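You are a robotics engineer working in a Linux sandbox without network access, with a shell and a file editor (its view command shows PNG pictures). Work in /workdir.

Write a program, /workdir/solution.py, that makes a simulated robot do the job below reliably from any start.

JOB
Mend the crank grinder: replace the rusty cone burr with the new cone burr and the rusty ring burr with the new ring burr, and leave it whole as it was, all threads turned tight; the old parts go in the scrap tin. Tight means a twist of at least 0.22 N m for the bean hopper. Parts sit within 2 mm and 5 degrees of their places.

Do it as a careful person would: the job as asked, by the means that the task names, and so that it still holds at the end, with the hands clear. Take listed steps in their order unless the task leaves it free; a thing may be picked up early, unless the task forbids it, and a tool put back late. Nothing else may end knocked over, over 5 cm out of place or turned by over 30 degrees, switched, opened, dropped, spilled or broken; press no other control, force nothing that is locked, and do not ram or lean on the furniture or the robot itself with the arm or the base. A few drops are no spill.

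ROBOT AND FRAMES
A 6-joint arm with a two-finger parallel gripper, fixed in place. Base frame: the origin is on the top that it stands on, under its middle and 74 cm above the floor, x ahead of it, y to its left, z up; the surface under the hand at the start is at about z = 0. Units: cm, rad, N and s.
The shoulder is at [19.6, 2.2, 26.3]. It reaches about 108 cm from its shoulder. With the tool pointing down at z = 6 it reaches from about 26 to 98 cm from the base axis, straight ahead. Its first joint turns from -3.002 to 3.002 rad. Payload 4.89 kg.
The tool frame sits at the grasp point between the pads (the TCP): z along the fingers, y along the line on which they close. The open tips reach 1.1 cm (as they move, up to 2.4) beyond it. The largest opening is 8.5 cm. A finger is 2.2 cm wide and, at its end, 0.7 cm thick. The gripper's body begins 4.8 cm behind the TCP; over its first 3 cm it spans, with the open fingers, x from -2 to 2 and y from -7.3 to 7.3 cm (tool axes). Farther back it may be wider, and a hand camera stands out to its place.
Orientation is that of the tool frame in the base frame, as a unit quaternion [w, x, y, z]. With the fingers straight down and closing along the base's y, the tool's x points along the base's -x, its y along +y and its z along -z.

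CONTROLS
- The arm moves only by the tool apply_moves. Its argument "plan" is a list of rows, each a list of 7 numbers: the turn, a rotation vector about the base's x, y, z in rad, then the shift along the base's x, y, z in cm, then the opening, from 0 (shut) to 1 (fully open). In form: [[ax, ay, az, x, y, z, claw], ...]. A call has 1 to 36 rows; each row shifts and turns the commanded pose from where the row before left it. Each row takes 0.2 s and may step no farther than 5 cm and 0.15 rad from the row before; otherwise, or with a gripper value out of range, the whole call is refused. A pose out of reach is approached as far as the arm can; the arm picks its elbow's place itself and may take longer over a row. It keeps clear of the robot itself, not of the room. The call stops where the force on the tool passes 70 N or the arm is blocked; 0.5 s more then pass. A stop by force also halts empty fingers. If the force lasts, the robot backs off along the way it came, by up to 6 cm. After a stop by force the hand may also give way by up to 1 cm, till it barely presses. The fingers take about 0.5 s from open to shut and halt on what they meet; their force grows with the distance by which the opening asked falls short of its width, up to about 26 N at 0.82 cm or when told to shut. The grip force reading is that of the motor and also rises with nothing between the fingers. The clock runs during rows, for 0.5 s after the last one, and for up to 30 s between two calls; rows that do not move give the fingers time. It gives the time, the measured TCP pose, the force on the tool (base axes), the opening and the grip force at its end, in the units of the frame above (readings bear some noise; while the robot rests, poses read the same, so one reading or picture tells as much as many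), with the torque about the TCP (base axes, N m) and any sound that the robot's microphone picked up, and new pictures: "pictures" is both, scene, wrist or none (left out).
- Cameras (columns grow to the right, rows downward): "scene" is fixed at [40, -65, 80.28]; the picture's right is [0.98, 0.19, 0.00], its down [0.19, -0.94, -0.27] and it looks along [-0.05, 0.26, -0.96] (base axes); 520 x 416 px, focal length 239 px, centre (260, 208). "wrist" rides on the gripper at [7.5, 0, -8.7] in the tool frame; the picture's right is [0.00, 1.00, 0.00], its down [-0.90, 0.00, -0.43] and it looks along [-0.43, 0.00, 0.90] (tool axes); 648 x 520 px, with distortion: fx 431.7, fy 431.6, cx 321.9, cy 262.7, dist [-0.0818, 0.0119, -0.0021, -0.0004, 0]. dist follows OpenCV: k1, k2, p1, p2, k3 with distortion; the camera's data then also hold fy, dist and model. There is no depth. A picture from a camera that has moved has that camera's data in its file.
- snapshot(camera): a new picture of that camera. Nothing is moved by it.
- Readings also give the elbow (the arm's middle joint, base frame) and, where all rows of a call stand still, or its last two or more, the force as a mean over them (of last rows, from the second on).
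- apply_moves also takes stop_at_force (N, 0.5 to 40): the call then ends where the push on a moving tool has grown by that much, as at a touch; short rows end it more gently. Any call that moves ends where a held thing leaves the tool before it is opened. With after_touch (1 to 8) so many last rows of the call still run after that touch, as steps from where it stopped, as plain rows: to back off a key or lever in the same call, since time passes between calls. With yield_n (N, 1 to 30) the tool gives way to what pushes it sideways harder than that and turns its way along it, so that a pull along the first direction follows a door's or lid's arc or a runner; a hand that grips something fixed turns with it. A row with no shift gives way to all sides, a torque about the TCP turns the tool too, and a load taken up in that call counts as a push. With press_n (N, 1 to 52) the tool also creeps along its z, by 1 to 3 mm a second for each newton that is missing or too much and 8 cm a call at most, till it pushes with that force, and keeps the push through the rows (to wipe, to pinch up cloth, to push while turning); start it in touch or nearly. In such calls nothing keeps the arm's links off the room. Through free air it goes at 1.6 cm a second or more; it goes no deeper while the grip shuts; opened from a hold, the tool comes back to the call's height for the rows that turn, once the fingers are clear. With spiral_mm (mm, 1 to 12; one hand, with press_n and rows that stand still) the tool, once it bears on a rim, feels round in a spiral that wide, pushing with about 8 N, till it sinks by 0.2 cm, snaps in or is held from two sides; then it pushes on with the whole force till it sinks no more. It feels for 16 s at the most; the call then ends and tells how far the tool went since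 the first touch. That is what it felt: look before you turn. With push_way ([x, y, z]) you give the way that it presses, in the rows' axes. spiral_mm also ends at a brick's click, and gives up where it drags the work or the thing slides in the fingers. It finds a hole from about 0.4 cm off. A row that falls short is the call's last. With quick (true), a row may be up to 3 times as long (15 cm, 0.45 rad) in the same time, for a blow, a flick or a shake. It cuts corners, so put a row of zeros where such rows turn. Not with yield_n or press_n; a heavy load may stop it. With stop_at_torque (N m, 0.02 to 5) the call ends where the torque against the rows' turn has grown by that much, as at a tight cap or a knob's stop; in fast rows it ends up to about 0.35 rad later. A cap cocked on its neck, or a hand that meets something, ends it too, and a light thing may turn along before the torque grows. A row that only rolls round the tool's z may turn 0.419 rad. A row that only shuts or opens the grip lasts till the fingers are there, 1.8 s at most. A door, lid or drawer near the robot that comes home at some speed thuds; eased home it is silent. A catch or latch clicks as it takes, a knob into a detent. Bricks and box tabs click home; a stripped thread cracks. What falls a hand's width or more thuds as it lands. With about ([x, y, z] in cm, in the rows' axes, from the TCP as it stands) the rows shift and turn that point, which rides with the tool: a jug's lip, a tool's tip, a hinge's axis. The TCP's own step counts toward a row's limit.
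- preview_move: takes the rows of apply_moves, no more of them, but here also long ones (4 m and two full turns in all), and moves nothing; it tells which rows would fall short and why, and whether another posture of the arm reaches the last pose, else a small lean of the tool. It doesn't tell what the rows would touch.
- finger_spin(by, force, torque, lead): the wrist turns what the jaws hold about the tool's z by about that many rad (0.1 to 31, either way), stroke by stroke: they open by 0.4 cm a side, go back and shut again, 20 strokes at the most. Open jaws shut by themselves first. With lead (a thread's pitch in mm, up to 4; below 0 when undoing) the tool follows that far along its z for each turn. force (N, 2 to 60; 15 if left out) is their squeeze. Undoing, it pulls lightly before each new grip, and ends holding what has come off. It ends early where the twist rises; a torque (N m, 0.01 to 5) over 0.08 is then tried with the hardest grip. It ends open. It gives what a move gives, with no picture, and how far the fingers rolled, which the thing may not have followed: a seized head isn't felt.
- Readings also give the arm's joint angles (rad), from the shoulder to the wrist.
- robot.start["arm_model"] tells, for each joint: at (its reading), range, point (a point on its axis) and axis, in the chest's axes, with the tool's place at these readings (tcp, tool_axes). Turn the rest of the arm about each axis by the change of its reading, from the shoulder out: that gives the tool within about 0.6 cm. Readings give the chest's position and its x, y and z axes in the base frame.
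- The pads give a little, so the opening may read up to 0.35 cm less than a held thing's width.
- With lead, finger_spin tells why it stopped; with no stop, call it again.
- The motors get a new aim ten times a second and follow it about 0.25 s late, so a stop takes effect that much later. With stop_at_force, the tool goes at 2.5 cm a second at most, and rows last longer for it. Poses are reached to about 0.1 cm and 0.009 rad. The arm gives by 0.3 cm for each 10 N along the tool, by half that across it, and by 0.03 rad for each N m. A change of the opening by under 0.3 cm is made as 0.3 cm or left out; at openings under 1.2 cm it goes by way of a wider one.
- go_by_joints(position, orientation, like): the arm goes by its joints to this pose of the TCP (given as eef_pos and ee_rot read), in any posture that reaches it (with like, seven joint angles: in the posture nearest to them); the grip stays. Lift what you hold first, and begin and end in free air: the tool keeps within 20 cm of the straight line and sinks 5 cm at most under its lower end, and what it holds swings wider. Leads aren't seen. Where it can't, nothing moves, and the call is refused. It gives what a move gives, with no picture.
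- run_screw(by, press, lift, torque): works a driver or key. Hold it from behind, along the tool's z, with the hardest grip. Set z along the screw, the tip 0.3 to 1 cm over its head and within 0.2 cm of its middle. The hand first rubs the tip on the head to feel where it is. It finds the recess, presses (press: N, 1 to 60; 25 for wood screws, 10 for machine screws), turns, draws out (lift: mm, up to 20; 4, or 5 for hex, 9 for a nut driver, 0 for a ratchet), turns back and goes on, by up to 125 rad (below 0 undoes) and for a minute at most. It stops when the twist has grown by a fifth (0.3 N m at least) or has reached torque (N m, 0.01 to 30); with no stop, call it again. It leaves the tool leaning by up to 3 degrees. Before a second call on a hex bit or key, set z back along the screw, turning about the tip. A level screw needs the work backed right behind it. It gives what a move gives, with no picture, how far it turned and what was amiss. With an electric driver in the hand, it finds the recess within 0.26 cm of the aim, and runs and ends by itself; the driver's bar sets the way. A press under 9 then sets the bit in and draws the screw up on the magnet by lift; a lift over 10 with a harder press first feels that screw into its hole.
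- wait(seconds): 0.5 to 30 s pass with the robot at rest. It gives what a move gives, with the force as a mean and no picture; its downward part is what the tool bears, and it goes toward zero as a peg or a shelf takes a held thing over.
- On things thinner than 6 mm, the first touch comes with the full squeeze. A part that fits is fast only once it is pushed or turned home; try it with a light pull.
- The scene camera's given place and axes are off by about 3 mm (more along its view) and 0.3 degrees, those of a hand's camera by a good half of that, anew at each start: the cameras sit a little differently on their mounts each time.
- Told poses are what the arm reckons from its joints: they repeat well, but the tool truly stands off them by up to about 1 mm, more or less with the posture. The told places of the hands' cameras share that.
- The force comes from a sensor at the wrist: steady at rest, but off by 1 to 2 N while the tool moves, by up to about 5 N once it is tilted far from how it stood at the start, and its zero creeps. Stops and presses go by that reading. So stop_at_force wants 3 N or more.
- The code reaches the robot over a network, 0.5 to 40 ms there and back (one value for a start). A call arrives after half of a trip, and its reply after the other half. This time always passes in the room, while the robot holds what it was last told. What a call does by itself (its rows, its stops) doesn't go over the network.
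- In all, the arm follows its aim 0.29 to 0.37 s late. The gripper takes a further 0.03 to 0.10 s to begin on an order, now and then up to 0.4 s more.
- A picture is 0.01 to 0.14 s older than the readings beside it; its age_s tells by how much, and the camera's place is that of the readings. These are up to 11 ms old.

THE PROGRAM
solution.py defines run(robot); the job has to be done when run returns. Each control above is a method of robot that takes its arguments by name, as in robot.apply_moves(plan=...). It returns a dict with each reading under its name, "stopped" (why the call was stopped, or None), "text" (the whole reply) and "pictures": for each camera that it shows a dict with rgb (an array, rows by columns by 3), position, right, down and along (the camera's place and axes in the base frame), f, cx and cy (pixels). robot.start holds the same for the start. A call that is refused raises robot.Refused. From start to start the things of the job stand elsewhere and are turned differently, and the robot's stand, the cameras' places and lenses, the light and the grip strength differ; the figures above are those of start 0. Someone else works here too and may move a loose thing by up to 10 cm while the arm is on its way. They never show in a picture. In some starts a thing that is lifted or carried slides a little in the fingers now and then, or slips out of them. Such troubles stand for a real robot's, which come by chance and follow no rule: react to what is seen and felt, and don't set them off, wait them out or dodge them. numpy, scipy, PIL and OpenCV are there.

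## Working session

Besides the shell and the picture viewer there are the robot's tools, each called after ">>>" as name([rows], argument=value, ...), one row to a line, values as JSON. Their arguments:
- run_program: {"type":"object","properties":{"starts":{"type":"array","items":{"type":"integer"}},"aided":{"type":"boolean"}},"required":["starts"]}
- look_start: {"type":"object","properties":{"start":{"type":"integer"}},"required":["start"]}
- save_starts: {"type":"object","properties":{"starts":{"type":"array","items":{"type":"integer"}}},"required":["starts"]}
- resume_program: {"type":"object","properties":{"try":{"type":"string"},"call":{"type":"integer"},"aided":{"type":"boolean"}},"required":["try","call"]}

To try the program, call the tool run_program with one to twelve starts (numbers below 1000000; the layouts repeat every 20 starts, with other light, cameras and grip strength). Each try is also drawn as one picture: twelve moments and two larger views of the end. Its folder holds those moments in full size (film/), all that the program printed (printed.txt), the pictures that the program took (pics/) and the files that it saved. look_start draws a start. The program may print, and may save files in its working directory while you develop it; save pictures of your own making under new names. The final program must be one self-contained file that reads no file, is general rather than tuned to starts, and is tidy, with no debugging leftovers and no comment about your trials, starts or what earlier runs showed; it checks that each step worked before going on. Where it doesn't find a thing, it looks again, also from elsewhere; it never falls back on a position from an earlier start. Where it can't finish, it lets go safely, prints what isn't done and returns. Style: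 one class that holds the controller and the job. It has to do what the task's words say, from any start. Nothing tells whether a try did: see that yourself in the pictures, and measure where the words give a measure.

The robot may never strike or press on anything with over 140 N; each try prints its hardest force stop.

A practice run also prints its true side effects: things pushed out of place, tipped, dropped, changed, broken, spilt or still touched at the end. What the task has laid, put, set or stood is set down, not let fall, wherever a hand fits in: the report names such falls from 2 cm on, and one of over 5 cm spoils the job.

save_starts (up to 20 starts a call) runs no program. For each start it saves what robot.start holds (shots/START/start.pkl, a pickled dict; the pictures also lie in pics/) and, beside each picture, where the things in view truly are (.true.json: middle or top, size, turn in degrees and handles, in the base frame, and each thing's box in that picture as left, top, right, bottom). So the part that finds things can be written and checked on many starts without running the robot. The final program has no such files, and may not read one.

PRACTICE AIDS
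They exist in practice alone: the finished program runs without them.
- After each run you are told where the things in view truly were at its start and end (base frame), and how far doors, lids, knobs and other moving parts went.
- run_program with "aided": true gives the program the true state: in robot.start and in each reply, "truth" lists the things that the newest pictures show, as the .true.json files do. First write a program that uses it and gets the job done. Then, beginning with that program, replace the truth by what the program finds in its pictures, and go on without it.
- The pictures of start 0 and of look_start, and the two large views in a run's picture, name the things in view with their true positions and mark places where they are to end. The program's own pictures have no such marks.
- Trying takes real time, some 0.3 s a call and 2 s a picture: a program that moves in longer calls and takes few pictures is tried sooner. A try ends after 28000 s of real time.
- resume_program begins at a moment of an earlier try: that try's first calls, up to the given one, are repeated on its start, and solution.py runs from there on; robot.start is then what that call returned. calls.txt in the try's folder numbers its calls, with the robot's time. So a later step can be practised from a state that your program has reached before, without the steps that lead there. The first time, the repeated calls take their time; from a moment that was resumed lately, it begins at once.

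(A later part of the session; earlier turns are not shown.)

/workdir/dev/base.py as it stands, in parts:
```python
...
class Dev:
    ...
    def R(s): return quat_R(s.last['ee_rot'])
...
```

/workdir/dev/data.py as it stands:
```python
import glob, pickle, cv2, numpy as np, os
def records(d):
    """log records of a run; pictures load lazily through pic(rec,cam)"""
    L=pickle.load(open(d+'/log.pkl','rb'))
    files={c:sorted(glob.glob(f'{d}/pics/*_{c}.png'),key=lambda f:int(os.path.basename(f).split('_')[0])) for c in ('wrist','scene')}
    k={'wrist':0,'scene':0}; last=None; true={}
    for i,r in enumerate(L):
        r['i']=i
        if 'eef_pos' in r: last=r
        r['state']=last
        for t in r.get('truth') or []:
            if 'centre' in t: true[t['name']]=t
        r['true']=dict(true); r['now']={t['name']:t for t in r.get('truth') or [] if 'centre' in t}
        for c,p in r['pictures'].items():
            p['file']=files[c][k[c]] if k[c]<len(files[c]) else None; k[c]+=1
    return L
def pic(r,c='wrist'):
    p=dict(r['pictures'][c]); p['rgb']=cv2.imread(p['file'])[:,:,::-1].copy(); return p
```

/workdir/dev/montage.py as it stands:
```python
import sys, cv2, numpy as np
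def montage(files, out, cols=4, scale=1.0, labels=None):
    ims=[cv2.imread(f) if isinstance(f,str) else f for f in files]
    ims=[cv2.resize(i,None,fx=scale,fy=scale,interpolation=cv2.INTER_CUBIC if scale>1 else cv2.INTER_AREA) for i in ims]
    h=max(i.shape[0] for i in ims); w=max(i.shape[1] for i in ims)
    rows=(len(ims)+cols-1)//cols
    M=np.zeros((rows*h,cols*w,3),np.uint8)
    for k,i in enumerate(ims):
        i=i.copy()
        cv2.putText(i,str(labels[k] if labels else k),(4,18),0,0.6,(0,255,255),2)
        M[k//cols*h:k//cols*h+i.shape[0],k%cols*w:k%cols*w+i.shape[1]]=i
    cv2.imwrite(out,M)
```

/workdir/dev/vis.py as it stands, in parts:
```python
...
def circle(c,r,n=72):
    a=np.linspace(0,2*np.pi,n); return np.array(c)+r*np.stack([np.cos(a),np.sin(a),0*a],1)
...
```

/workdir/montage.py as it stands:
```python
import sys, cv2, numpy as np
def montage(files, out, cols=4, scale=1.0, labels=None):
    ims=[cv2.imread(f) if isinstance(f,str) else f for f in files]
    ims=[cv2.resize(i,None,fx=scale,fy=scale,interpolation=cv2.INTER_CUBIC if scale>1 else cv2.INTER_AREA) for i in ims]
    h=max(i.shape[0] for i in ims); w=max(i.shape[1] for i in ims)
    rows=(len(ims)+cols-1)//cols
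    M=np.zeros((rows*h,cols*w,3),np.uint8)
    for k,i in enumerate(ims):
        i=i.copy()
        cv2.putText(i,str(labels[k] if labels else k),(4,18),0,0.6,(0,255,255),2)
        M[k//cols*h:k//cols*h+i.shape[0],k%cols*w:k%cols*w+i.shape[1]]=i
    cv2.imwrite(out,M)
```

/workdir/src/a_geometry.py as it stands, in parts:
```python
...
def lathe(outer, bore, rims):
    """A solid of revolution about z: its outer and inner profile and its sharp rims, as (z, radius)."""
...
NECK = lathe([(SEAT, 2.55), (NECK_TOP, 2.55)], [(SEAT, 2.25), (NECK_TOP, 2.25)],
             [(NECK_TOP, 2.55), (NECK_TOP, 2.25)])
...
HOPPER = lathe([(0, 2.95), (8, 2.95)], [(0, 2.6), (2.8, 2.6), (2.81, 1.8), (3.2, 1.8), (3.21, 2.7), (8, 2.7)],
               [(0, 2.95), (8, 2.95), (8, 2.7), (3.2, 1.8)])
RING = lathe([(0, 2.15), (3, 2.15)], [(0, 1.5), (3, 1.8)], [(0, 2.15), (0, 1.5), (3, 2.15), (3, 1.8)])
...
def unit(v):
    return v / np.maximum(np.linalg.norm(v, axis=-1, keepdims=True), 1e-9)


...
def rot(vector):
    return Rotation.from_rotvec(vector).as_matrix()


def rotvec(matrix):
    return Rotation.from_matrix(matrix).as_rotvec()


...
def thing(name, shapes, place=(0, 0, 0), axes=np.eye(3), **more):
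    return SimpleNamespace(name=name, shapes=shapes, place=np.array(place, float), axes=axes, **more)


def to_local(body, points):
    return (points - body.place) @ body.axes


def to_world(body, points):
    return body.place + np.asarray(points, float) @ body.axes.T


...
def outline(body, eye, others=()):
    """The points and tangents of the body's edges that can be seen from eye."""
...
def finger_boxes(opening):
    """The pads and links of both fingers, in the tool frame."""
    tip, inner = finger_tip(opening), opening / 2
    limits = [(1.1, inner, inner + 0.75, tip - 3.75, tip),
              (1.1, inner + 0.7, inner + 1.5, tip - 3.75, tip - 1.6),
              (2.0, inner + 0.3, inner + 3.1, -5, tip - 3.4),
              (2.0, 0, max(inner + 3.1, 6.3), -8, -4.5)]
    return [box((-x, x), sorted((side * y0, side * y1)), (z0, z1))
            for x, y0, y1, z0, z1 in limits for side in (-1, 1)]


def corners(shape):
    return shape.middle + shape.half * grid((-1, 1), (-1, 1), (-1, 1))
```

View /workdir/view/a.png

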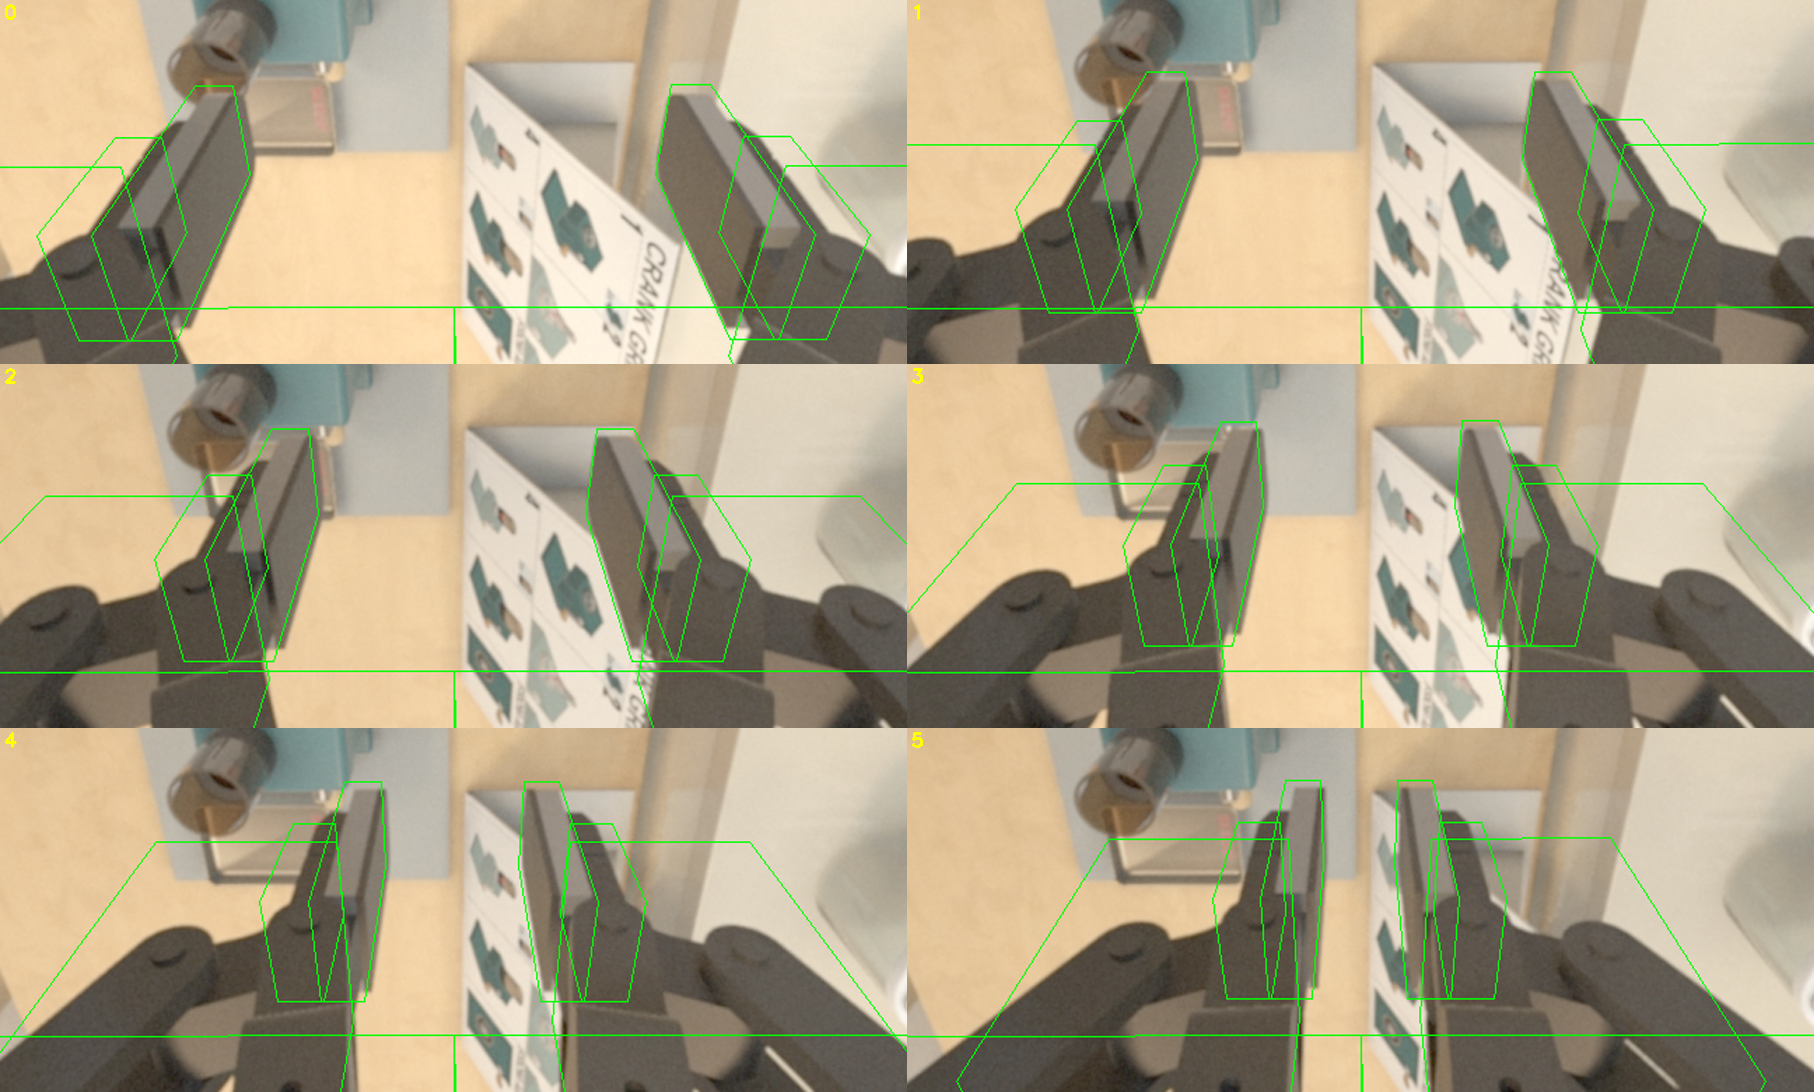

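```bash
cd /workdir; python3 - <<'E'
import re
s=open('src/a_geometry.py').read()
s=s.replace("""              (1.1, inner + 0.7, inner + 1.5, tip - 3.75, tip - 1.6),
              (2.0, inner + 0.3, inner + 3.1, -5, tip - 3.4),
              (2.0, 0, max(inner + 3.1, 6.3), -8, -4.5)]""","""              (0.9, inner + 0.7, inner + 1.3, tip - 3.75, tip - 0.8),
              (1.4, inner + 0.3, inner + 3.1, tip - 6, tip - 3.6),
              (2.0, inner, max(inner + 3.1, 6.3), -8, tip - 5.4)]""")
open('src/a_geometry.py','w').write(s)
E
cat > src/c_vision.py <<'E'
    # Seeing

    def make_view(self, picture, tool=None, opening=None):
        """Undistorts a picture, finds its edges and masks the fingers."""
        lens = np.array([[picture["f"], 0, picture["cx"]],
                         [0, picture.get("fy", picture["f"]), picture["cy"]], [0, 0, 1]])
        rgb = np.float32(picture["rgb"])
        size = rgb.shape[1::-1]
        maps = cv2.initUndistortRectifyMap(lens, picture.get("dist"), None, lens, size, cv2.CV_32FC1)
        rgb = np.maximum(cv2.remap(rgb, *maps, cv2.INTER_CUBIC, borderMode=cv2.BORDER_REPLICATE), 0)
        view = SimpleNamespace(lens=lens, size=np.array(size), rgb=rgb, on_hand=tool is not None,
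                               position=np.array(picture["position"], float), free=np.ones(size[::-1], np.uint8),
                               axes=np.stack([picture[key] for key in ("right", "down", "along")], 1))
        if view.on_hand:
            for shape in finger_boxes(opening):
                hull = cv2.convexHull(np.int32(self.project(view, to_world(tool, corners(shape)))))
                cv2.fillConvexPoly(view.free, hull, 0)
        view.free = cv2.erode(view.free, np.ones((7, 7), np.uint8), borderType=cv2.BORDER_CONSTANT, borderValue=0)
        smooth = cv2.GaussianBlur(np.sqrt(rgb + 16), (0, 0), 1.0)
        dx, dy = (cv2.Scharr(smooth, cv2.CV_32F, *order) for order in ((1, 0), (0, 1)))
        energy = (dx * dx + dy * dy).sum(2)
        noise = np.percentile(energy[view.free > 0], 35) + 0.05
        doubled = np.dstack([(dx * dx - dy * dy).sum(2), 2 * (dx * dy).sum(2)]) * view.free[..., None]
        view.edges = np.float32(doubled / noise)
        view.field = np.float32(doubled / (energy + 4 * noise)[..., None]).view(np.complex64)[..., 0]
        return view

    def camera(self, view):
        """The camera's place and the matrix that takes offsets from it to homogeneous pixels."""
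        mount = self.mount if view.on_hand else np.zeros(6)
        return view.position + view.axes @ mount[:3], view.lens @ (view.axes @ rot(mount[3:])).T

    def project(self, view, points):
        eye, matrix = self.camera(view)
        spots = (points - eye) @ matrix.T
        return spots[..., :2] / np.maximum(spots[..., 2:], 0.5)

    def pixel(self, view, image, points):
        """The image's values where the points are seen; the border stands for all that lies outside."""
        column, row = np.moveaxis(np.int32(np.clip(self.project(view, points) + 0.5, 0, view.size - 1)), -1, 0)
        return image[row, column]

    def trace(self, view, body, others=()):
        """The body's edge points in view, their pixels and the normals there, as complex numbers."""
        points, tangents = outline(body, self.camera(view)[0], [b for b in others if b.name != body.name])
        pixels = self.project(view, points)
        along = unit(self.project(view, points + 0.01 * tangents) - pixels)
        return points, pixels, along[:, 1] - 1j * along[:, 0]

    def support(self, view, body, others=()):
        """How well the picture's edges follow the body's outline (-1 to 1), and how many points tell."""
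        points, _, normals = self.trace(view, body, others)
        free = self.pixel(view, view.free, points) > 0
        votes = (self.pixel(view, view.field, points) / normals ** 2).real[free]
        return votes.sum() / (len(votes) + 4), len(votes)

    def match(self, view, body, others, reach):
        """Seeks an edge within reach pixels across each outline point.

        Gives the points, how their pixels move across the edge as they move, the edges' offsets and weights.
        """
        points, pixels, normals = self.trace(view, body, others)
        keep = self.pixel(view, view.free, points) > 0
        points, pixels, normals = points[keep], pixels[keep], normals[keep]
        if not len(points):
            return points, points, np.zeros(0), np.zeros(0)
        across = np.stack([normals.real, normals.imag], 1)
        steps = np.arange(-np.ceil(reach) - 1, np.ceil(reach) + 1.5)
        spots = np.float32(pixels[:, None] + steps[:, None] * across[:, None])
        edges = cv2.remap(view.edges, spots, None, cv2.INTER_CUBIC).view(np.complex64)[..., 0]
        aligned = (edges / normals[:, None] ** 2).real
        strength = np.sqrt(np.maximum(aligned, 0))
        before, here, after = strength[:, :-2], strength[:, 1:-1], strength[:, 2:]
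        peak = (here > before) & (here >= after) & (here > 1.8) & (aligned > 0.7 * abs(edges))[:, 1:-1]
        offset = steps[1:-1] + 0.5 * (after - before) / np.maximum(2 * here - before - after, 1e-6)
        weight = peak * here ** 2 / (here ** 2 + 16)
        best = np.arange(len(points)), (weight * np.exp(-(steps[1:-1] / reach) ** 2)).argmax(1)
        eye, matrix = self.camera(view)
        slope = across @ matrix[:2] - (across * pixels).sum(1)[:, None] * matrix[2]
        return points, slope / ((points - eye) @ matrix[2])[:, None], offset[best] * peak[best], weight[best]

    def fit(self, views, bodies, others=(), reach=4.0, calibrate=False):
        """Moves the bodies till their outlines lie on the views' edges.

        bodies are pairs of a body and the spread of its present place and turn along its own axes.
        With calibrate the hand camera's place on its mount is fitted as well.
        """
        count = 6 * len(bodies) + 6
        spread = np.concatenate([s for _, s in bodies] + [MOUNT_SPREAD if calibrate else [1e-6] * 6])
        moved = np.append(np.zeros(count - 6), self.mount * calibrate)
        for span in (*np.geomspace(reach, 1.5, 6), 1.5, 1.5):
            normal, pull = np.diag(spread ** -2.0), -moved * spread ** -2.0
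            for view in views:
                eye = self.camera(view)[0]
                for k, (body, _) in enumerate(bodies):
                    points, slope, offset, weight = self.match(view, body, others, span)
                    rows = np.zeros((len(points), count))
                    rows[:, 6 * k:6 * k + 6] = np.hstack([slope @ body.axes,
                                                          np.cross(points - body.place, slope) @ body.axes])
                    rows[:, -6:] = -np.hstack([slope @ view.axes, np.cross(points - eye, slope) @ view.axes])
                    weighted = rows.T * weight / (1 + (2.5 * offset / span) ** 2)
                    normal += weighted @ rows
                    pull += weighted @ offset
            step = np.linalg.solve(normal, pull)
            moved += step
            for (body, _), change in zip(bodies, step.reshape(-1, 6)):
                body.place, body.axes = to_world(body, change[:3]), body.axes @ rot(change[3:])
            if calibrate:
                self.mount = moved[-6:].copy()
E
cat > dev/off.py <<'E'
"""offline harness: builds the class from the parts in src/"""
import glob, types, numpy as np
from data import *
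from montage import montage
def build(parts=None):
    src=open('/workdir/src/a_geometry.py').read()
    fs=sorted(glob.glob('/workdir/src/[b-y]_*.py'))
    if not any('/b_' in f for f in fs): src+='\n\nMOUNT_SPREAD=[0.2,0.2,0.3,0.004,0.004,0.004]\nclass GrinderMender:\n    mount=np.zeros(6)\n'
    for f in fs: src+='\n'+open(f).read()
    m=types.ModuleType('sol'); open('/tmp/sol_built.py','w').write(src); exec(compile(src,'/tmp/sol_built.py','exec'),m.__dict__); return m
S=build()
from scipy.spatial.transform import Rotation
np.set_printoptions(precision=3,suppress=True,linewidth=170)
def tool_of(r):
    q=r['state']['ee_rot']; return S.thing('tool',[],r['state']['eef_pos'],Rotation.from_quat([*q[1:],q[0]]).as_matrix())
def view_of(m,r):
    v=m.make_view(pic(r),tool_of(r),r['state']['width']); v.rec=r; return v
def draw(m,v,bodies,others=(),s=3,around=None,half=80,gamma=0.6):
    im=np.clip(255*(v.rgb[:,:,::-1]/255)**gamma,0,255).astype(np.uint8)
    im=cv2.resize(im,None,fx=s,fy=s,interpolation=cv2.INTER_CUBIC)
    for k,b in enumerate(bodies):
        P,uv,n=m.trace(v,b,others)
        for p in (uv+0.5)*s-0.5:
            if abs(p).max()<1e4: cv2.circle(im,(int(round(p[0])),int(round(p[1]))),1 if s<3 else 2,[(0,255,0),(0,0,255),(255,255,0),(255,0,255),(0,255,255)][k%5],-1)
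    if around is not None:
        c=np.int32(np.clip(m.project(v,np.array(around,float)),half,v.size-half)); im=im[(c[1]-half)*s:(c[1]+half)*s,(c[0]-half)*s:(c[0]+half)*s]
    return im
def true_body(t,shapes,name=None):
    return S.thing(name or t['name'],shapes,[*t['centre'][:2],t['foot_top_z'][0]],S.rot([0,0,np.radians(t['yaw'])]))
E
cat > /tmp/a.py <<'E'
from off import *
m=S.GrinderMender()
L=records('runs/012_start4'); R=[r for r in L if 'wrist' in r['pictures']]
T=R[7]['true']; 
for k in T: print(T[k])
h=true_body(T['bean hopper'],[S.HOPPER]); A=np.array([*h.place[:2],0])
g=S.thing('grinder',S.GRINDER,A,h.axes); b=S.thing('board',S.BOARD,A,h.axes); l=S.thing('label',S.LABEL,A,h.axes)
tin=S.thing('tin',S.TIN,S.to_world(g,[17.5,-3,1.1]),h.axes)
V=[view_of(m,r) for r in R[1:8]]
montage([draw(m,v,[h,g,b,l,tin],[h,g,tin],s=2) for v in V[1:5]],'view/a.png',2,0.75)
E
./py /tmp/a.py
```

```text
{'name': 'new cone burr', 'centre': [48.5, -23.1, 2.8], 'size': [2.8, 2.8, 3.4], 'yaw': -85.0, 'tilt': 0, 'foot_top_z': [1.1, 4.5]}
{'name': 'new ring burr', 'centre': [56.9, -2.7, 2.6], 'size': [5.1, 4.3, 3.0], 'yaw': 167.0, 'tilt': 0, 'foot_top_z': [1.1, 4.1]}
{'name': 'bean hopper', 'centre': [60.5, -18.8, 17.8], 'size': [5.9, 5.9, 8.0], 'yaw': -45.0, 'tilt': 0, 'foot_top_z': [13.8, 21.8]}
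{'name': 'rusty cone burr', 'centre': [60.5, -18.8, 15.3], 'size': [2.8, 2.8, 3.4], 'yaw': -45.0, 'tilt': 0, 'foot_top_z': [13.6, 17.0]}
{'name': 'rusty ring burr', 'centre': [60.5, -18.8, 15.1], 'size': [5.1, 4.3, 3.0], 'yaw': -45.0, 'tilt': 0, 'foot_top_z': [13.6, 16.6]}
{'name': 'crank grinder', 'centre': [61.5, -17.7, 8.3], 'size': [12.0, 16.0, 14.3], 'yaw': -45.0, 'tilt': 0, 'foot_top_z': [1.1, 15.4]}
{'name': 'grinder crank', 'centre': [69.6, -19.7, 8.1], 'handles': [[70.5, -20.6, 6.7]], 'moves': 'turns', 'axis': [0.71, -0.71, 0.0], 'pivot': [67.5, -17.6, 11.1], 'now': 0.0, 'shut_open': [0.0, 360.0]}
{'name': 'grinder repair board', 'centre': [61.2, -18.0, 0.6], 'size': [48.0, 33.0, 1.1], 'yaw': -45.0, 'tilt': 0, 'foot_top_z': [0.0, 1.1]}
{'name': 'scrap tin', 'centre': [70.7, -33.2, 2.2], 'size': [11.0, 15.0, 2.2], 'yaw': -45.0, 'tilt': 0, 'foot_top_z': [1.1, 3.3]}
```

View /workdir/view/a.png

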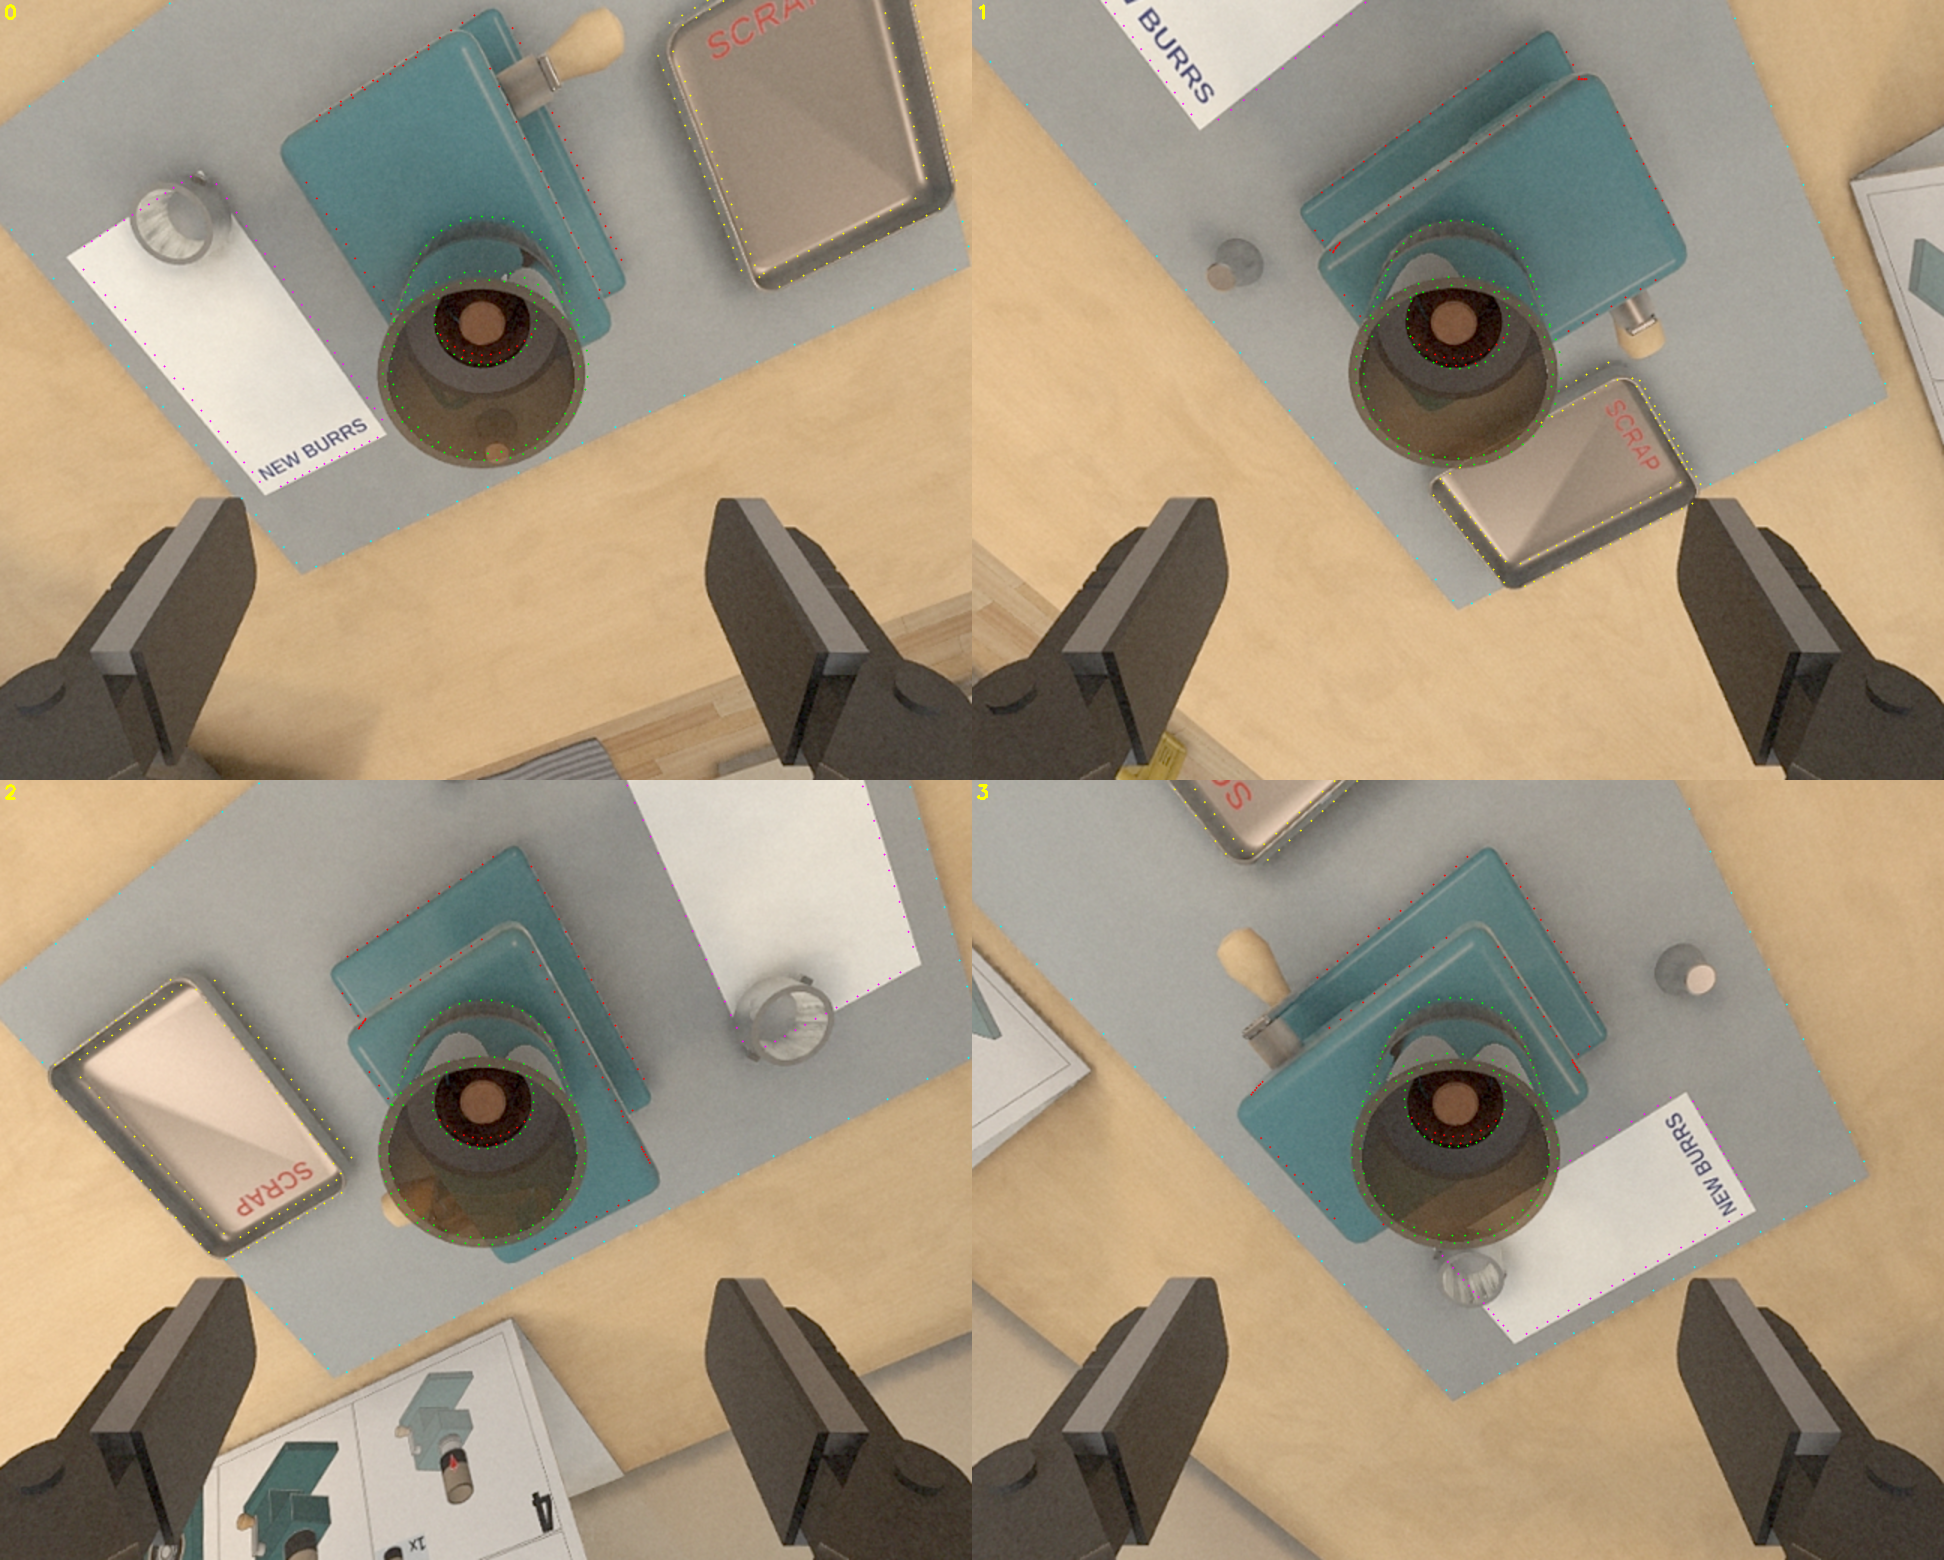

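```bash
cd /workdir; cat > dev/dims.py <<'E'
from off import *
import pickle
def strength(m,v,b,others):
    P,uv,n=m.trace(v,b,others)
    k=m.pixel(v,v.free,P)>0
    if k.sum()==0: return 0,0
    e=cv2.remap(v.edges,np.float32(uv[k])[None],None,cv2.INTER_CUBIC)[0]
    a=((e[:,0]+1j*e[:,1])/n[k]**2).real
    return np.log1p(np.maximum(a,0)/4).sum(),k.sum()
def tune(cases,make,p,spans,rounds=2):
    """cases: (m,view,body,others)"""
    p=np.array(p,float)
    def f(q):
        sh=make(*q); t=np.array([strength(m,v,S.thing(b.name,sh,b.place,b.axes),o) for m,v,b,o in cases]).sum(0); return t[0]/t[1]
    for r in range(rounds):
        for i,s in enumerate(spans):
            if not s: continue
            xs=p[i]+np.linspace(-s,s,11)/(1+2*r); ys=[f(np.r_[p[:i],x,p[i+1:]]) for x in xs]; p[i]=xs[np.argmax(ys)]
    print(p,round(f(p),3),flush=True); return p
def tune2(cases,hs,rs,name):
    """one circle: table over height and radius"""
    best=[]
    for h in hs:
        ys=[]
        for r in rs:
            t=np.zeros(2)
            for m,v,b,o in cases:
                s=b.shapes[-1]; sh=S.lathe(s.outer,s.bore,[(h,r)]); 
                e=S.lathe_edges; S.lathe_edges=lambda sh,eye:[next(e(sh,eye))]
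                t+=strength(m,v,S.thing(b.name,[sh],b.place,b.axes),o); S.lathe_edges=e
            ys.append(t[0]/max(t[1],1))
        best.append((max(ys),h,rs[np.argmax(ys)]))
    print(name,' '.join('%.2f/%.2f:%.2f'%(h,r,y) for y,h,r in best),flush=True)
FLAT=[1,1,0.01,1e-4,1e-4,0.05]
def calibrated(s):
    m=S.GrinderMender(); m.mount=np.zeros(6)
    L=records(f'runs/012_start{s}'); R=[r for r in L if 'wrist' in r['pictures']]
    T=R[7]['true']; h=true_body(T['bean hopper'],[S.HOPPER]); A=np.array([*h.place[:2],0]); h0=h.place.copy()
    g=S.thing('grinder',S.GRINDER,A,h.axes); b=S.thing('board',S.BOARD,A,h.axes); l=S.thing('label',S.LABEL,A,h.axes)
    V=[view_of(m,r) for r in R[1:8]]
    return m,R,V,h,g,b,l,h0
E
cat > /tmp/a.py <<'E'
from dims import *
import time
S.HOPPER.rims=[(8,2.95)]
C=[]
for s in (0,3,4,5,6,8):
    m,R,V,h,g,b,l,h0=calibrated(s); t=time.time()
    m.fit(V,[(h,[1,1,0.03,1e-4,1e-4,1e-4]),(b,FLAT)],[h,g],reach=6,calibrate=True)
    print(s,m.mount[:3],np.degrees(m.mount[3:]),h.place-h0,S.to_local(b,h.place),np.degrees(S.rotvec(b.axes.T@h.axes))[2],time.time()-t)
    g.place[:2]=h.place[:2]; g.axes=b.axes; l.place=b.place; l.axes=b.axes
    C.append((m,V,h,g,b,l))
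B=S.box
tune([(m,v,b,[h,g]) for m,V,h,g,b,l in C for v in V],lambda a,b,c,d,z,f:[B((a,b),(c,d),(0,z),f)],[-24,24,-15.5,17.5,1.1,0.1],[.2,.2,.2,.2,.2,.1])
tune([(m,v,l,[h,g]) for m,V,h,g,b,l in C for v in V],lambda a,b,c,d,z:[B((a,b),(c,d),(z,z+.001))],[-22.4,-12.3,-8.5,10.5,1.1],[.4,.4,.4,.4,.2])
tune([(m,v,g,[h]) for m,V,h,g,b,l in C for v in V],lambda a,b,c,d,z,f:[B((a,b),(c,d),(1.1,z),f),B((-4.2,4.2),(-4.2,8.7),(8.6,13.6),0.6,False)],[-6,6,-6.5,9.5,2.6,.4],[.2,.2,.2,.2,.4,.3])
tune([(m,v,g,[h]) for m,V,h,g,b,l in C for v in V],lambda a,b,c,d,z0,z,f:[B((a,b),(c,d),(z0,z),f)],[-4.1,4.1,-4.1,8.6,8.6,13.6,.6],[.3,.3,.4,.4,1.0,.3,.3],3)
H=[(m,v,h,[]) for m,V,h,g,b,l in C[:3] for v in V[1:5]]
tune2(H,np.arange(7.8,8.21,.1),np.arange(2.86,3.05,.02),'rim out')
tune2(H,np.arange(7.8,8.21,.1),np.arange(2.6,2.86,.02),'rim in')
tune2(H,np.arange(2.8,3.61,.1),np.arange(1.66,1.92,.02),'flange')
tune2(H,np.arange(0,2.61,.2),np.arange(2.76,3.0,.04),'outside')
E
./py /tmp/a.py
```

```text
0 [ 0.036 -0.138  0.198] [ 0.107 -0.137 -0.131] [-0.017 -0.085  0.004] [ 0.016 -0.018 13.805] 0.015399890682347327 0.11163210868835449
3 [0.013 0.111 0.034] [ 0.141  0.033 -0.1  ] [0.033 0.022 0.044] [-0.052  0.017 13.848] -0.021857342876356198 0.10755085945129395
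4 [ 0.033 -0.118  0.182] [ 0.023  0.088 -0.093] [-0.101  0.039  0.026] [ 0.016 -0.02  13.827] 0.046537296687658374 0.10848331451416016
5 [-0.015  0.251  0.142] [-0.039  0.072  0.08 ] [-0.013  0.041  0.001] [ 0.037 -0.037 13.801] 0.011664770808558279 0.10734152793884277
6 [-0.12   0.04   0.111] [ 0.082 -0.143  0.052] [-0.077  0.001  0.037] [-0.01   0.012 13.842] 0.017082343673327744 0.10747027397155762
8 [ 0.117  0.148 -0.086] [-0.096  0.171 -0.193] [-0.085 -0.079  0.018] [-0.058  0.047 13.819] 0.014512180871303385 0.10698080062866211
[-24.013  24.027 -15.527  17.527   1.127   0.12 ] 3.23
[-22.027 -11.98   -8.5    10.5     1.167] 5.417
[-5.893  5.987 -6.473  9.487  2.973  0.64 ] 3.235
[-4.072  4.18  -4.073  8.6    8.907 13.58   0.58 ] 3.725
rim out 7.80/2.98:3.45 7.90/2.96:4.15 8.00/2.96:4.46 8.10/2.94:4.25 8.20/2.92:3.42
rim in 7.80/2.74:2.63 7.90/2.66:3.55 8.00/2.66:3.93 8.10/2.64:3.75 8.20/2.64:2.99
flange 2.80/1.90:4.24 2.90/1.76:4.10 3.00/1.74:4.32 3.10/1.70:4.51 3.20/1.68:4.61 3.30/1.66:4.47 3.40/1.66:4.26 3.50/1.66:3.74 3.60/1.66:2.99
outside 0.00/3.00:2.31 0.20/3.00:2.36 0.40/3.00:2.28 0.60/3.00:2.09 0.80/3.00:1.85 1.00/3.00:1.73 1.20/3.00:1.64 1.40/3.00:1.60 1.60/3.00:1.55 1.80/3.00:1.48 2.00/3.00:1.26 2.20/2.92:1.95 2.40/2.88:3.10 2.60/2.88:2.78
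```

```bash
cd /workdir; sed -i 's/LABEL = .*/LABEL = [box((-22, -12), (-8.5, 10.5), (BOARD_TOP + 0.04, BOARD_TOP + 0.05))]/; s/BOARD = .*/BOARD = [box((-24, 24), (-15.5, 17.5), (0, BOARD_TOP), 0.05)]/' src/a_geometry.py
cat > /tmp/a.py <<'E'
from dims import *
import time
S.HOPPER.rims=[(8,2.95),(8,2.65),(3.2,1.68)]
S.RING.rims=[(3,2.15)]
S.NECK.rims=[(14.9,2.55)]
HP=[];RG=[];CN=[];NK=[];TN=[];GR=[];RC=[]
XY=[.3,.3,1e-3,1e-4,1e-4,1e-4]
for s in (3,4,6,8):
    m,R,V,h,g,b,l,h0=calibrated(s); t=time.time()
    m.fit(V,[(h,[1,1,0.03,1e-4,1e-4,1e-4]),(b,FLAT),(l,FLAT)],[h,g],reach=6,calibrate=True)
    print(s,m.mount[:3],np.degrees(m.mount[3:]),h.place-h0,S.to_local(b,h.place),S.to_local(b,l.place))
    g.place[:2]=h.place[:2]; g.axes=b.axes
    GR+=[(m,v,g,[h]) for v in V]
    def case(ks,name,shapes,others=()):
        vs=[view_of(m,R[k]) for k in ks]; x=true_body(R[ks[0]]['true'][name],shapes); x0=x.place.copy()
        m.fit(vs,[(x,XY)],others,reach=4); print('   ',name,x.place-x0,[round(float(m.support(v,x)[0]),2) for v in vs]); return [(m,v,x,list(others)) for v in vs]
    HP+=case([10,45,46,47],'bean hopper',[S.HOPPER])
    RG+=case([36,37,38,39],'new ring burr',[S.RING])+case([17,22,23],'rusty ring burr',[S.RING])
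    CN+=case([26,27,28,29],'new cone burr',[S.CONE]); RC+=case([24,25],'rusty cone burr',[S.CONE])
    vs=[view_of(m,R[k]) for k in (18,25,26,27,35,36)]
    n=S.thing('neck',[S.NECK],g.place,g.axes); m.fit(vs,[(n,XY)]); print('    neck',n.place-g.place); NK+=[(m,v,n,[]) for v in vs]
    g2=S.thing('grinder',S.GRINDER,n.place,g.axes); GR+=[(m,v,g2,[]) for v in vs]
    tin=S.thing('tin',S.TIN,S.to_world(b,[17.5,-3,1.1]),b.axes); TN+=[(m,v,tin,[g,h]) for v in V[1:4]+[view_of(m,R[k]) for k in (11,15,17,22,24,25)]]
tune2(HP,np.arange(-.2,.41,.1),np.arange(2.8,3.1,.02),'hop bottom')
tune2(HP,np.arange(2.2,2.81,.1),np.arange(2.8,3.0,.02),'hop collar')
tune2(HP,np.arange(7.9,8.11,.05),np.arange(2.86,3.05,.01),'rim out')
tune2(HP,np.arange(7.9,8.11,.05),np.arange(2.6,2.7,.01),'rim in')
tune2(HP,np.arange(3,3.41,.1),np.arange(1.6,1.8,.02),'flange')
tune2(RG,np.arange(2.9,3.11,.05),np.arange(2.1,2.2,.01),'ring top out')
tune2(RG,np.arange(2.9,3.11,.05),np.arange(1.72,1.9,.01),'ring top in')
tune2(RG,np.arange(-.1,.3,.1),np.arange(2.05,2.25,.02),'ring bottom out')
tune2(RG,np.arange(-.1,1.3,.1),np.arange(1.3,1.65,.02),'ring bottom in')
tune2(CN,np.arange(3.2,3.51,.05),np.arange(.6,.86,.02),'cone top')
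tune2(RC,np.arange(3.2,3.51,.05),np.arange(.6,.86,.02),'rusty cone top')
tune2(CN+RC,np.arange(-.1,.6,.1),np.arange(1.3,1.5,.02),'cone base')
tune2(NK,np.arange(14.7,15.11,.05),np.arange(2.46,2.62,.01),'neck out')
tune2(NK,np.arange(14.7,15.11,.05),np.arange(2.1,2.34,.01),'neck in')
B=S.box
tune(GR,lambda a,c,d,z,f:[B((-a,a),(c,d),(1.1,z),f),B((-4.2,4.2),(-4.2,8.7),(8.6,13.6),0.6,False)],[6,-6.5,9.5,2.7,.5],[.2,.2,.2,.4,.3],3)
tune(GR,lambda a,c,d,z0,z,f:[B((-a,a),(c,d),(z0,z),f)],[4.1,-4.1,8.6,8.6,13.6,.6],[.3,.4,.4,1.0,.3,.3],3)
tune(TN,lambda a,b,z0,z,f:[B((-a,a),(-b,b),(z0,z),f)],[5.5,7.5,.5,2.2,.1],[.3,.3,1.5,.3,.1],3)
E
./py /tmp/a.py
```

```text
3 [0.015 0.11  0.054] [ 0.141  0.031 -0.087] [0.033 0.02  0.051] [-0.049  0.017 13.849] [-0.009 -0.003 -0.008]
    bean hopper [ 0.102 -0.005  0.   ] [0.88, 0.04, 0.86, 0.82]
    new ring burr [ 0.033 -0.027  0.   ] [0.0, 0.82, 0.73, 0.83]
    rusty ring burr [ 0.096  0.044 -0.   ] [0.85, 0.82, 0.87]
    new cone burr [ 0.047 -0.045  0.   ] [0.74, 0.65, -0.01, -0.03]
    rusty cone burr [ 0.04  -0.019  0.   ] [0.81, 0.81]
    neck [-0.029 -0.04   0.   ]
4 [ 0.035 -0.117  0.2  ] [ 0.028  0.084 -0.084] [-0.1    0.04   0.031] [ 0.018 -0.019 13.827] [ 0.002 -0.001 -0.008]
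    bean hopper [-0.054  0.008  0.   ] [0.85, 0.79, 0.74, 0.69]
    new ring burr [-0.107  0.002 -0.   ] [0.69, 0.77, 0.8, 0.85]
    rusty ring burr [-0.049  0.02   0.   ] [0.84, 0.8, 0.84]
    new cone burr [-0.037  0.033  0.   ] [0.63, 0.62, 0.65, 0.54]
    rusty cone burr [-0.04  -0.022 -0.   ] [0.76, 0.85]
    neck [ 0.021 -0.053  0.   ]
6 [-0.12   0.04   0.137] [ 0.092 -0.141  0.06 ] [-0.078  0.002  0.036] [-0.008  0.01  13.837] [-0.003  0.003 -0.002]
    bean hopper [0.01  0.012 0.   ] [0.89, 0.82, 0.78, 0.67]
    new ring burr [-0.064 -0.019 -0.   ] [0.74, 0.63, 0.85, 0.86]
    rusty ring burr [-0.048 -0.056 -0.   ] [0.85, 0.82, 0.86]
    new cone burr [-0.095 -0.001  0.   ] [0.73, 0.69, 0.71, 0.57]
    rusty cone burr [-0.023  0.037 -0.   ] [0.76, 0.86]
    neck [-0.028 -0.04   0.   ]
8 [ 0.145  0.15  -0.057] [-0.086  0.14  -0.179] [-0.106 -0.078  0.015] [-0.059  0.026 13.813] [-0.001 -0.002 -0.001]
    bean hopper [-0.05  -0.071  0.   ] [0.86, 0.83, 0.76, 0.68]
    new ring burr [-0.081 -0.069 -0.   ] [0.83, 0.79, 0.79, 0.78]
    rusty ring burr [-0.044 -0.029  0.   ] [0.82, 0.78, 0.82]
    new cone burr [-0.092 -0.116  0.   ] [0.75, 0.82, 0.84, 0.75]
    rusty cone burr [-0.102 -0.123  0.   ] [0.75, 0.8]
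    neck [-0.019 -0.052  0.   ]
hop bottom -0.20/2.80:4.56 -0.10/2.80:6.41 0.00/2.84:6.37 0.10/2.82:4.32 0.20/3.00:4.08 0.30/3.02:4.02 0.40/3.04:3.90
hop collar 2.20/2.92:3.23 2.30/2.92:3.64 2.40/2.92:3.95 2.50/2.92:4.26 2.60/2.92:4.50 2.70/2.92:4.53 2.80/2.92:4.51
rim out 7.90/2.98:4.47 7.95/2.97:4.79 8.00/2.96:5.09 8.05/2.95:5.05 8.10/2.94:4.68
rim in 7.90/2.67:2.73 7.95/2.67:2.99 8.00/2.67:3.33 8.05/2.67:3.41 8.10/2.67:3.10
flange 3.00/1.70:2.80 3.10/1.72:3.00 3.20/1.68:3.16 3.30/1.66:3.12 3.40/1.62:2.80
ring top out 2.90/2.16:3.72 2.95/2.16:3.94 3.00/2.15:4.01 3.05/2.15:3.91 3.10/2.14:3.66
ring top in 2.90/1.79:4.76 2.95/1.79:5.02 3.00/1.79:5.08 3.05/1.78:4.97 3.10/1.78:4.66
ring bottom out -0.10/2.11:2.19 0.00/2.15:2.18 0.10/2.15:2.23 0.20/2.17:2.21
ring bottom in -0.10/1.50:3.24 0.00/1.48:3.47 0.10/1.48:3.54 0.20/1.46:3.45 0.30/1.46:3.26 0.40/1.44:3.16 0.50/1.44:3.06 0.60/1.42:2.92 0.70/1.42:2.80 0.80/1.42:2.69 0.90/1.42:2.58 1.00/1.40:2.50 1.10/1.42:2.42 1.20/1.42:2.32
cone top 3.20/0.70:4.45 3.25/0.80:3.34 3.30/0.80:3.44 3.35/0.80:3.32 3.40/0.72:3.55 3.45/0.72:3.61 3.50/0.72:3.45
rusty cone top 3.20/0.70:5.03 3.25/0.68:4.45 3.30/0.72:3.90 3.35/0.78:3.87 3.40/0.78:3.80 3.45/0.78:3.71 3.50/0.78:3.55
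cone base -0.10/1.36:3.68 0.00/1.40:3.61 0.10/1.42:3.59 0.20/1.42:3.41 0.30/1.42:3.14 0.40/1.42:2.91 0.50/1.42:2.67
neck out 14.70/2.54:3.74 14.75/2.57:3.97 14.80/2.57:4.10 14.85/2.57:4.29 14.90/2.57:4.47 14.95/2.56:4.57 15.00/2.55:4.52 15.05/2.54:4.33 15.10/2.53:3.97
neck in 14.70/2.28:5.00 14.75/2.29:5.37 14.80/2.29:5.40 14.85/2.28:5.35 14.90/2.27:5.45 14.95/2.27:5.34 15.00/2.26:5.03 15.05/2.27:4.63 15.10/2.26:4.06
[ 5.941 -6.465  9.471  3.073  0.804] 3.502
[ 4.156 -4.164  8.627  9.08  13.484  0.6  ] 3.956
[5.308 7.308 1.84  2.308 0.145] 5.06
```

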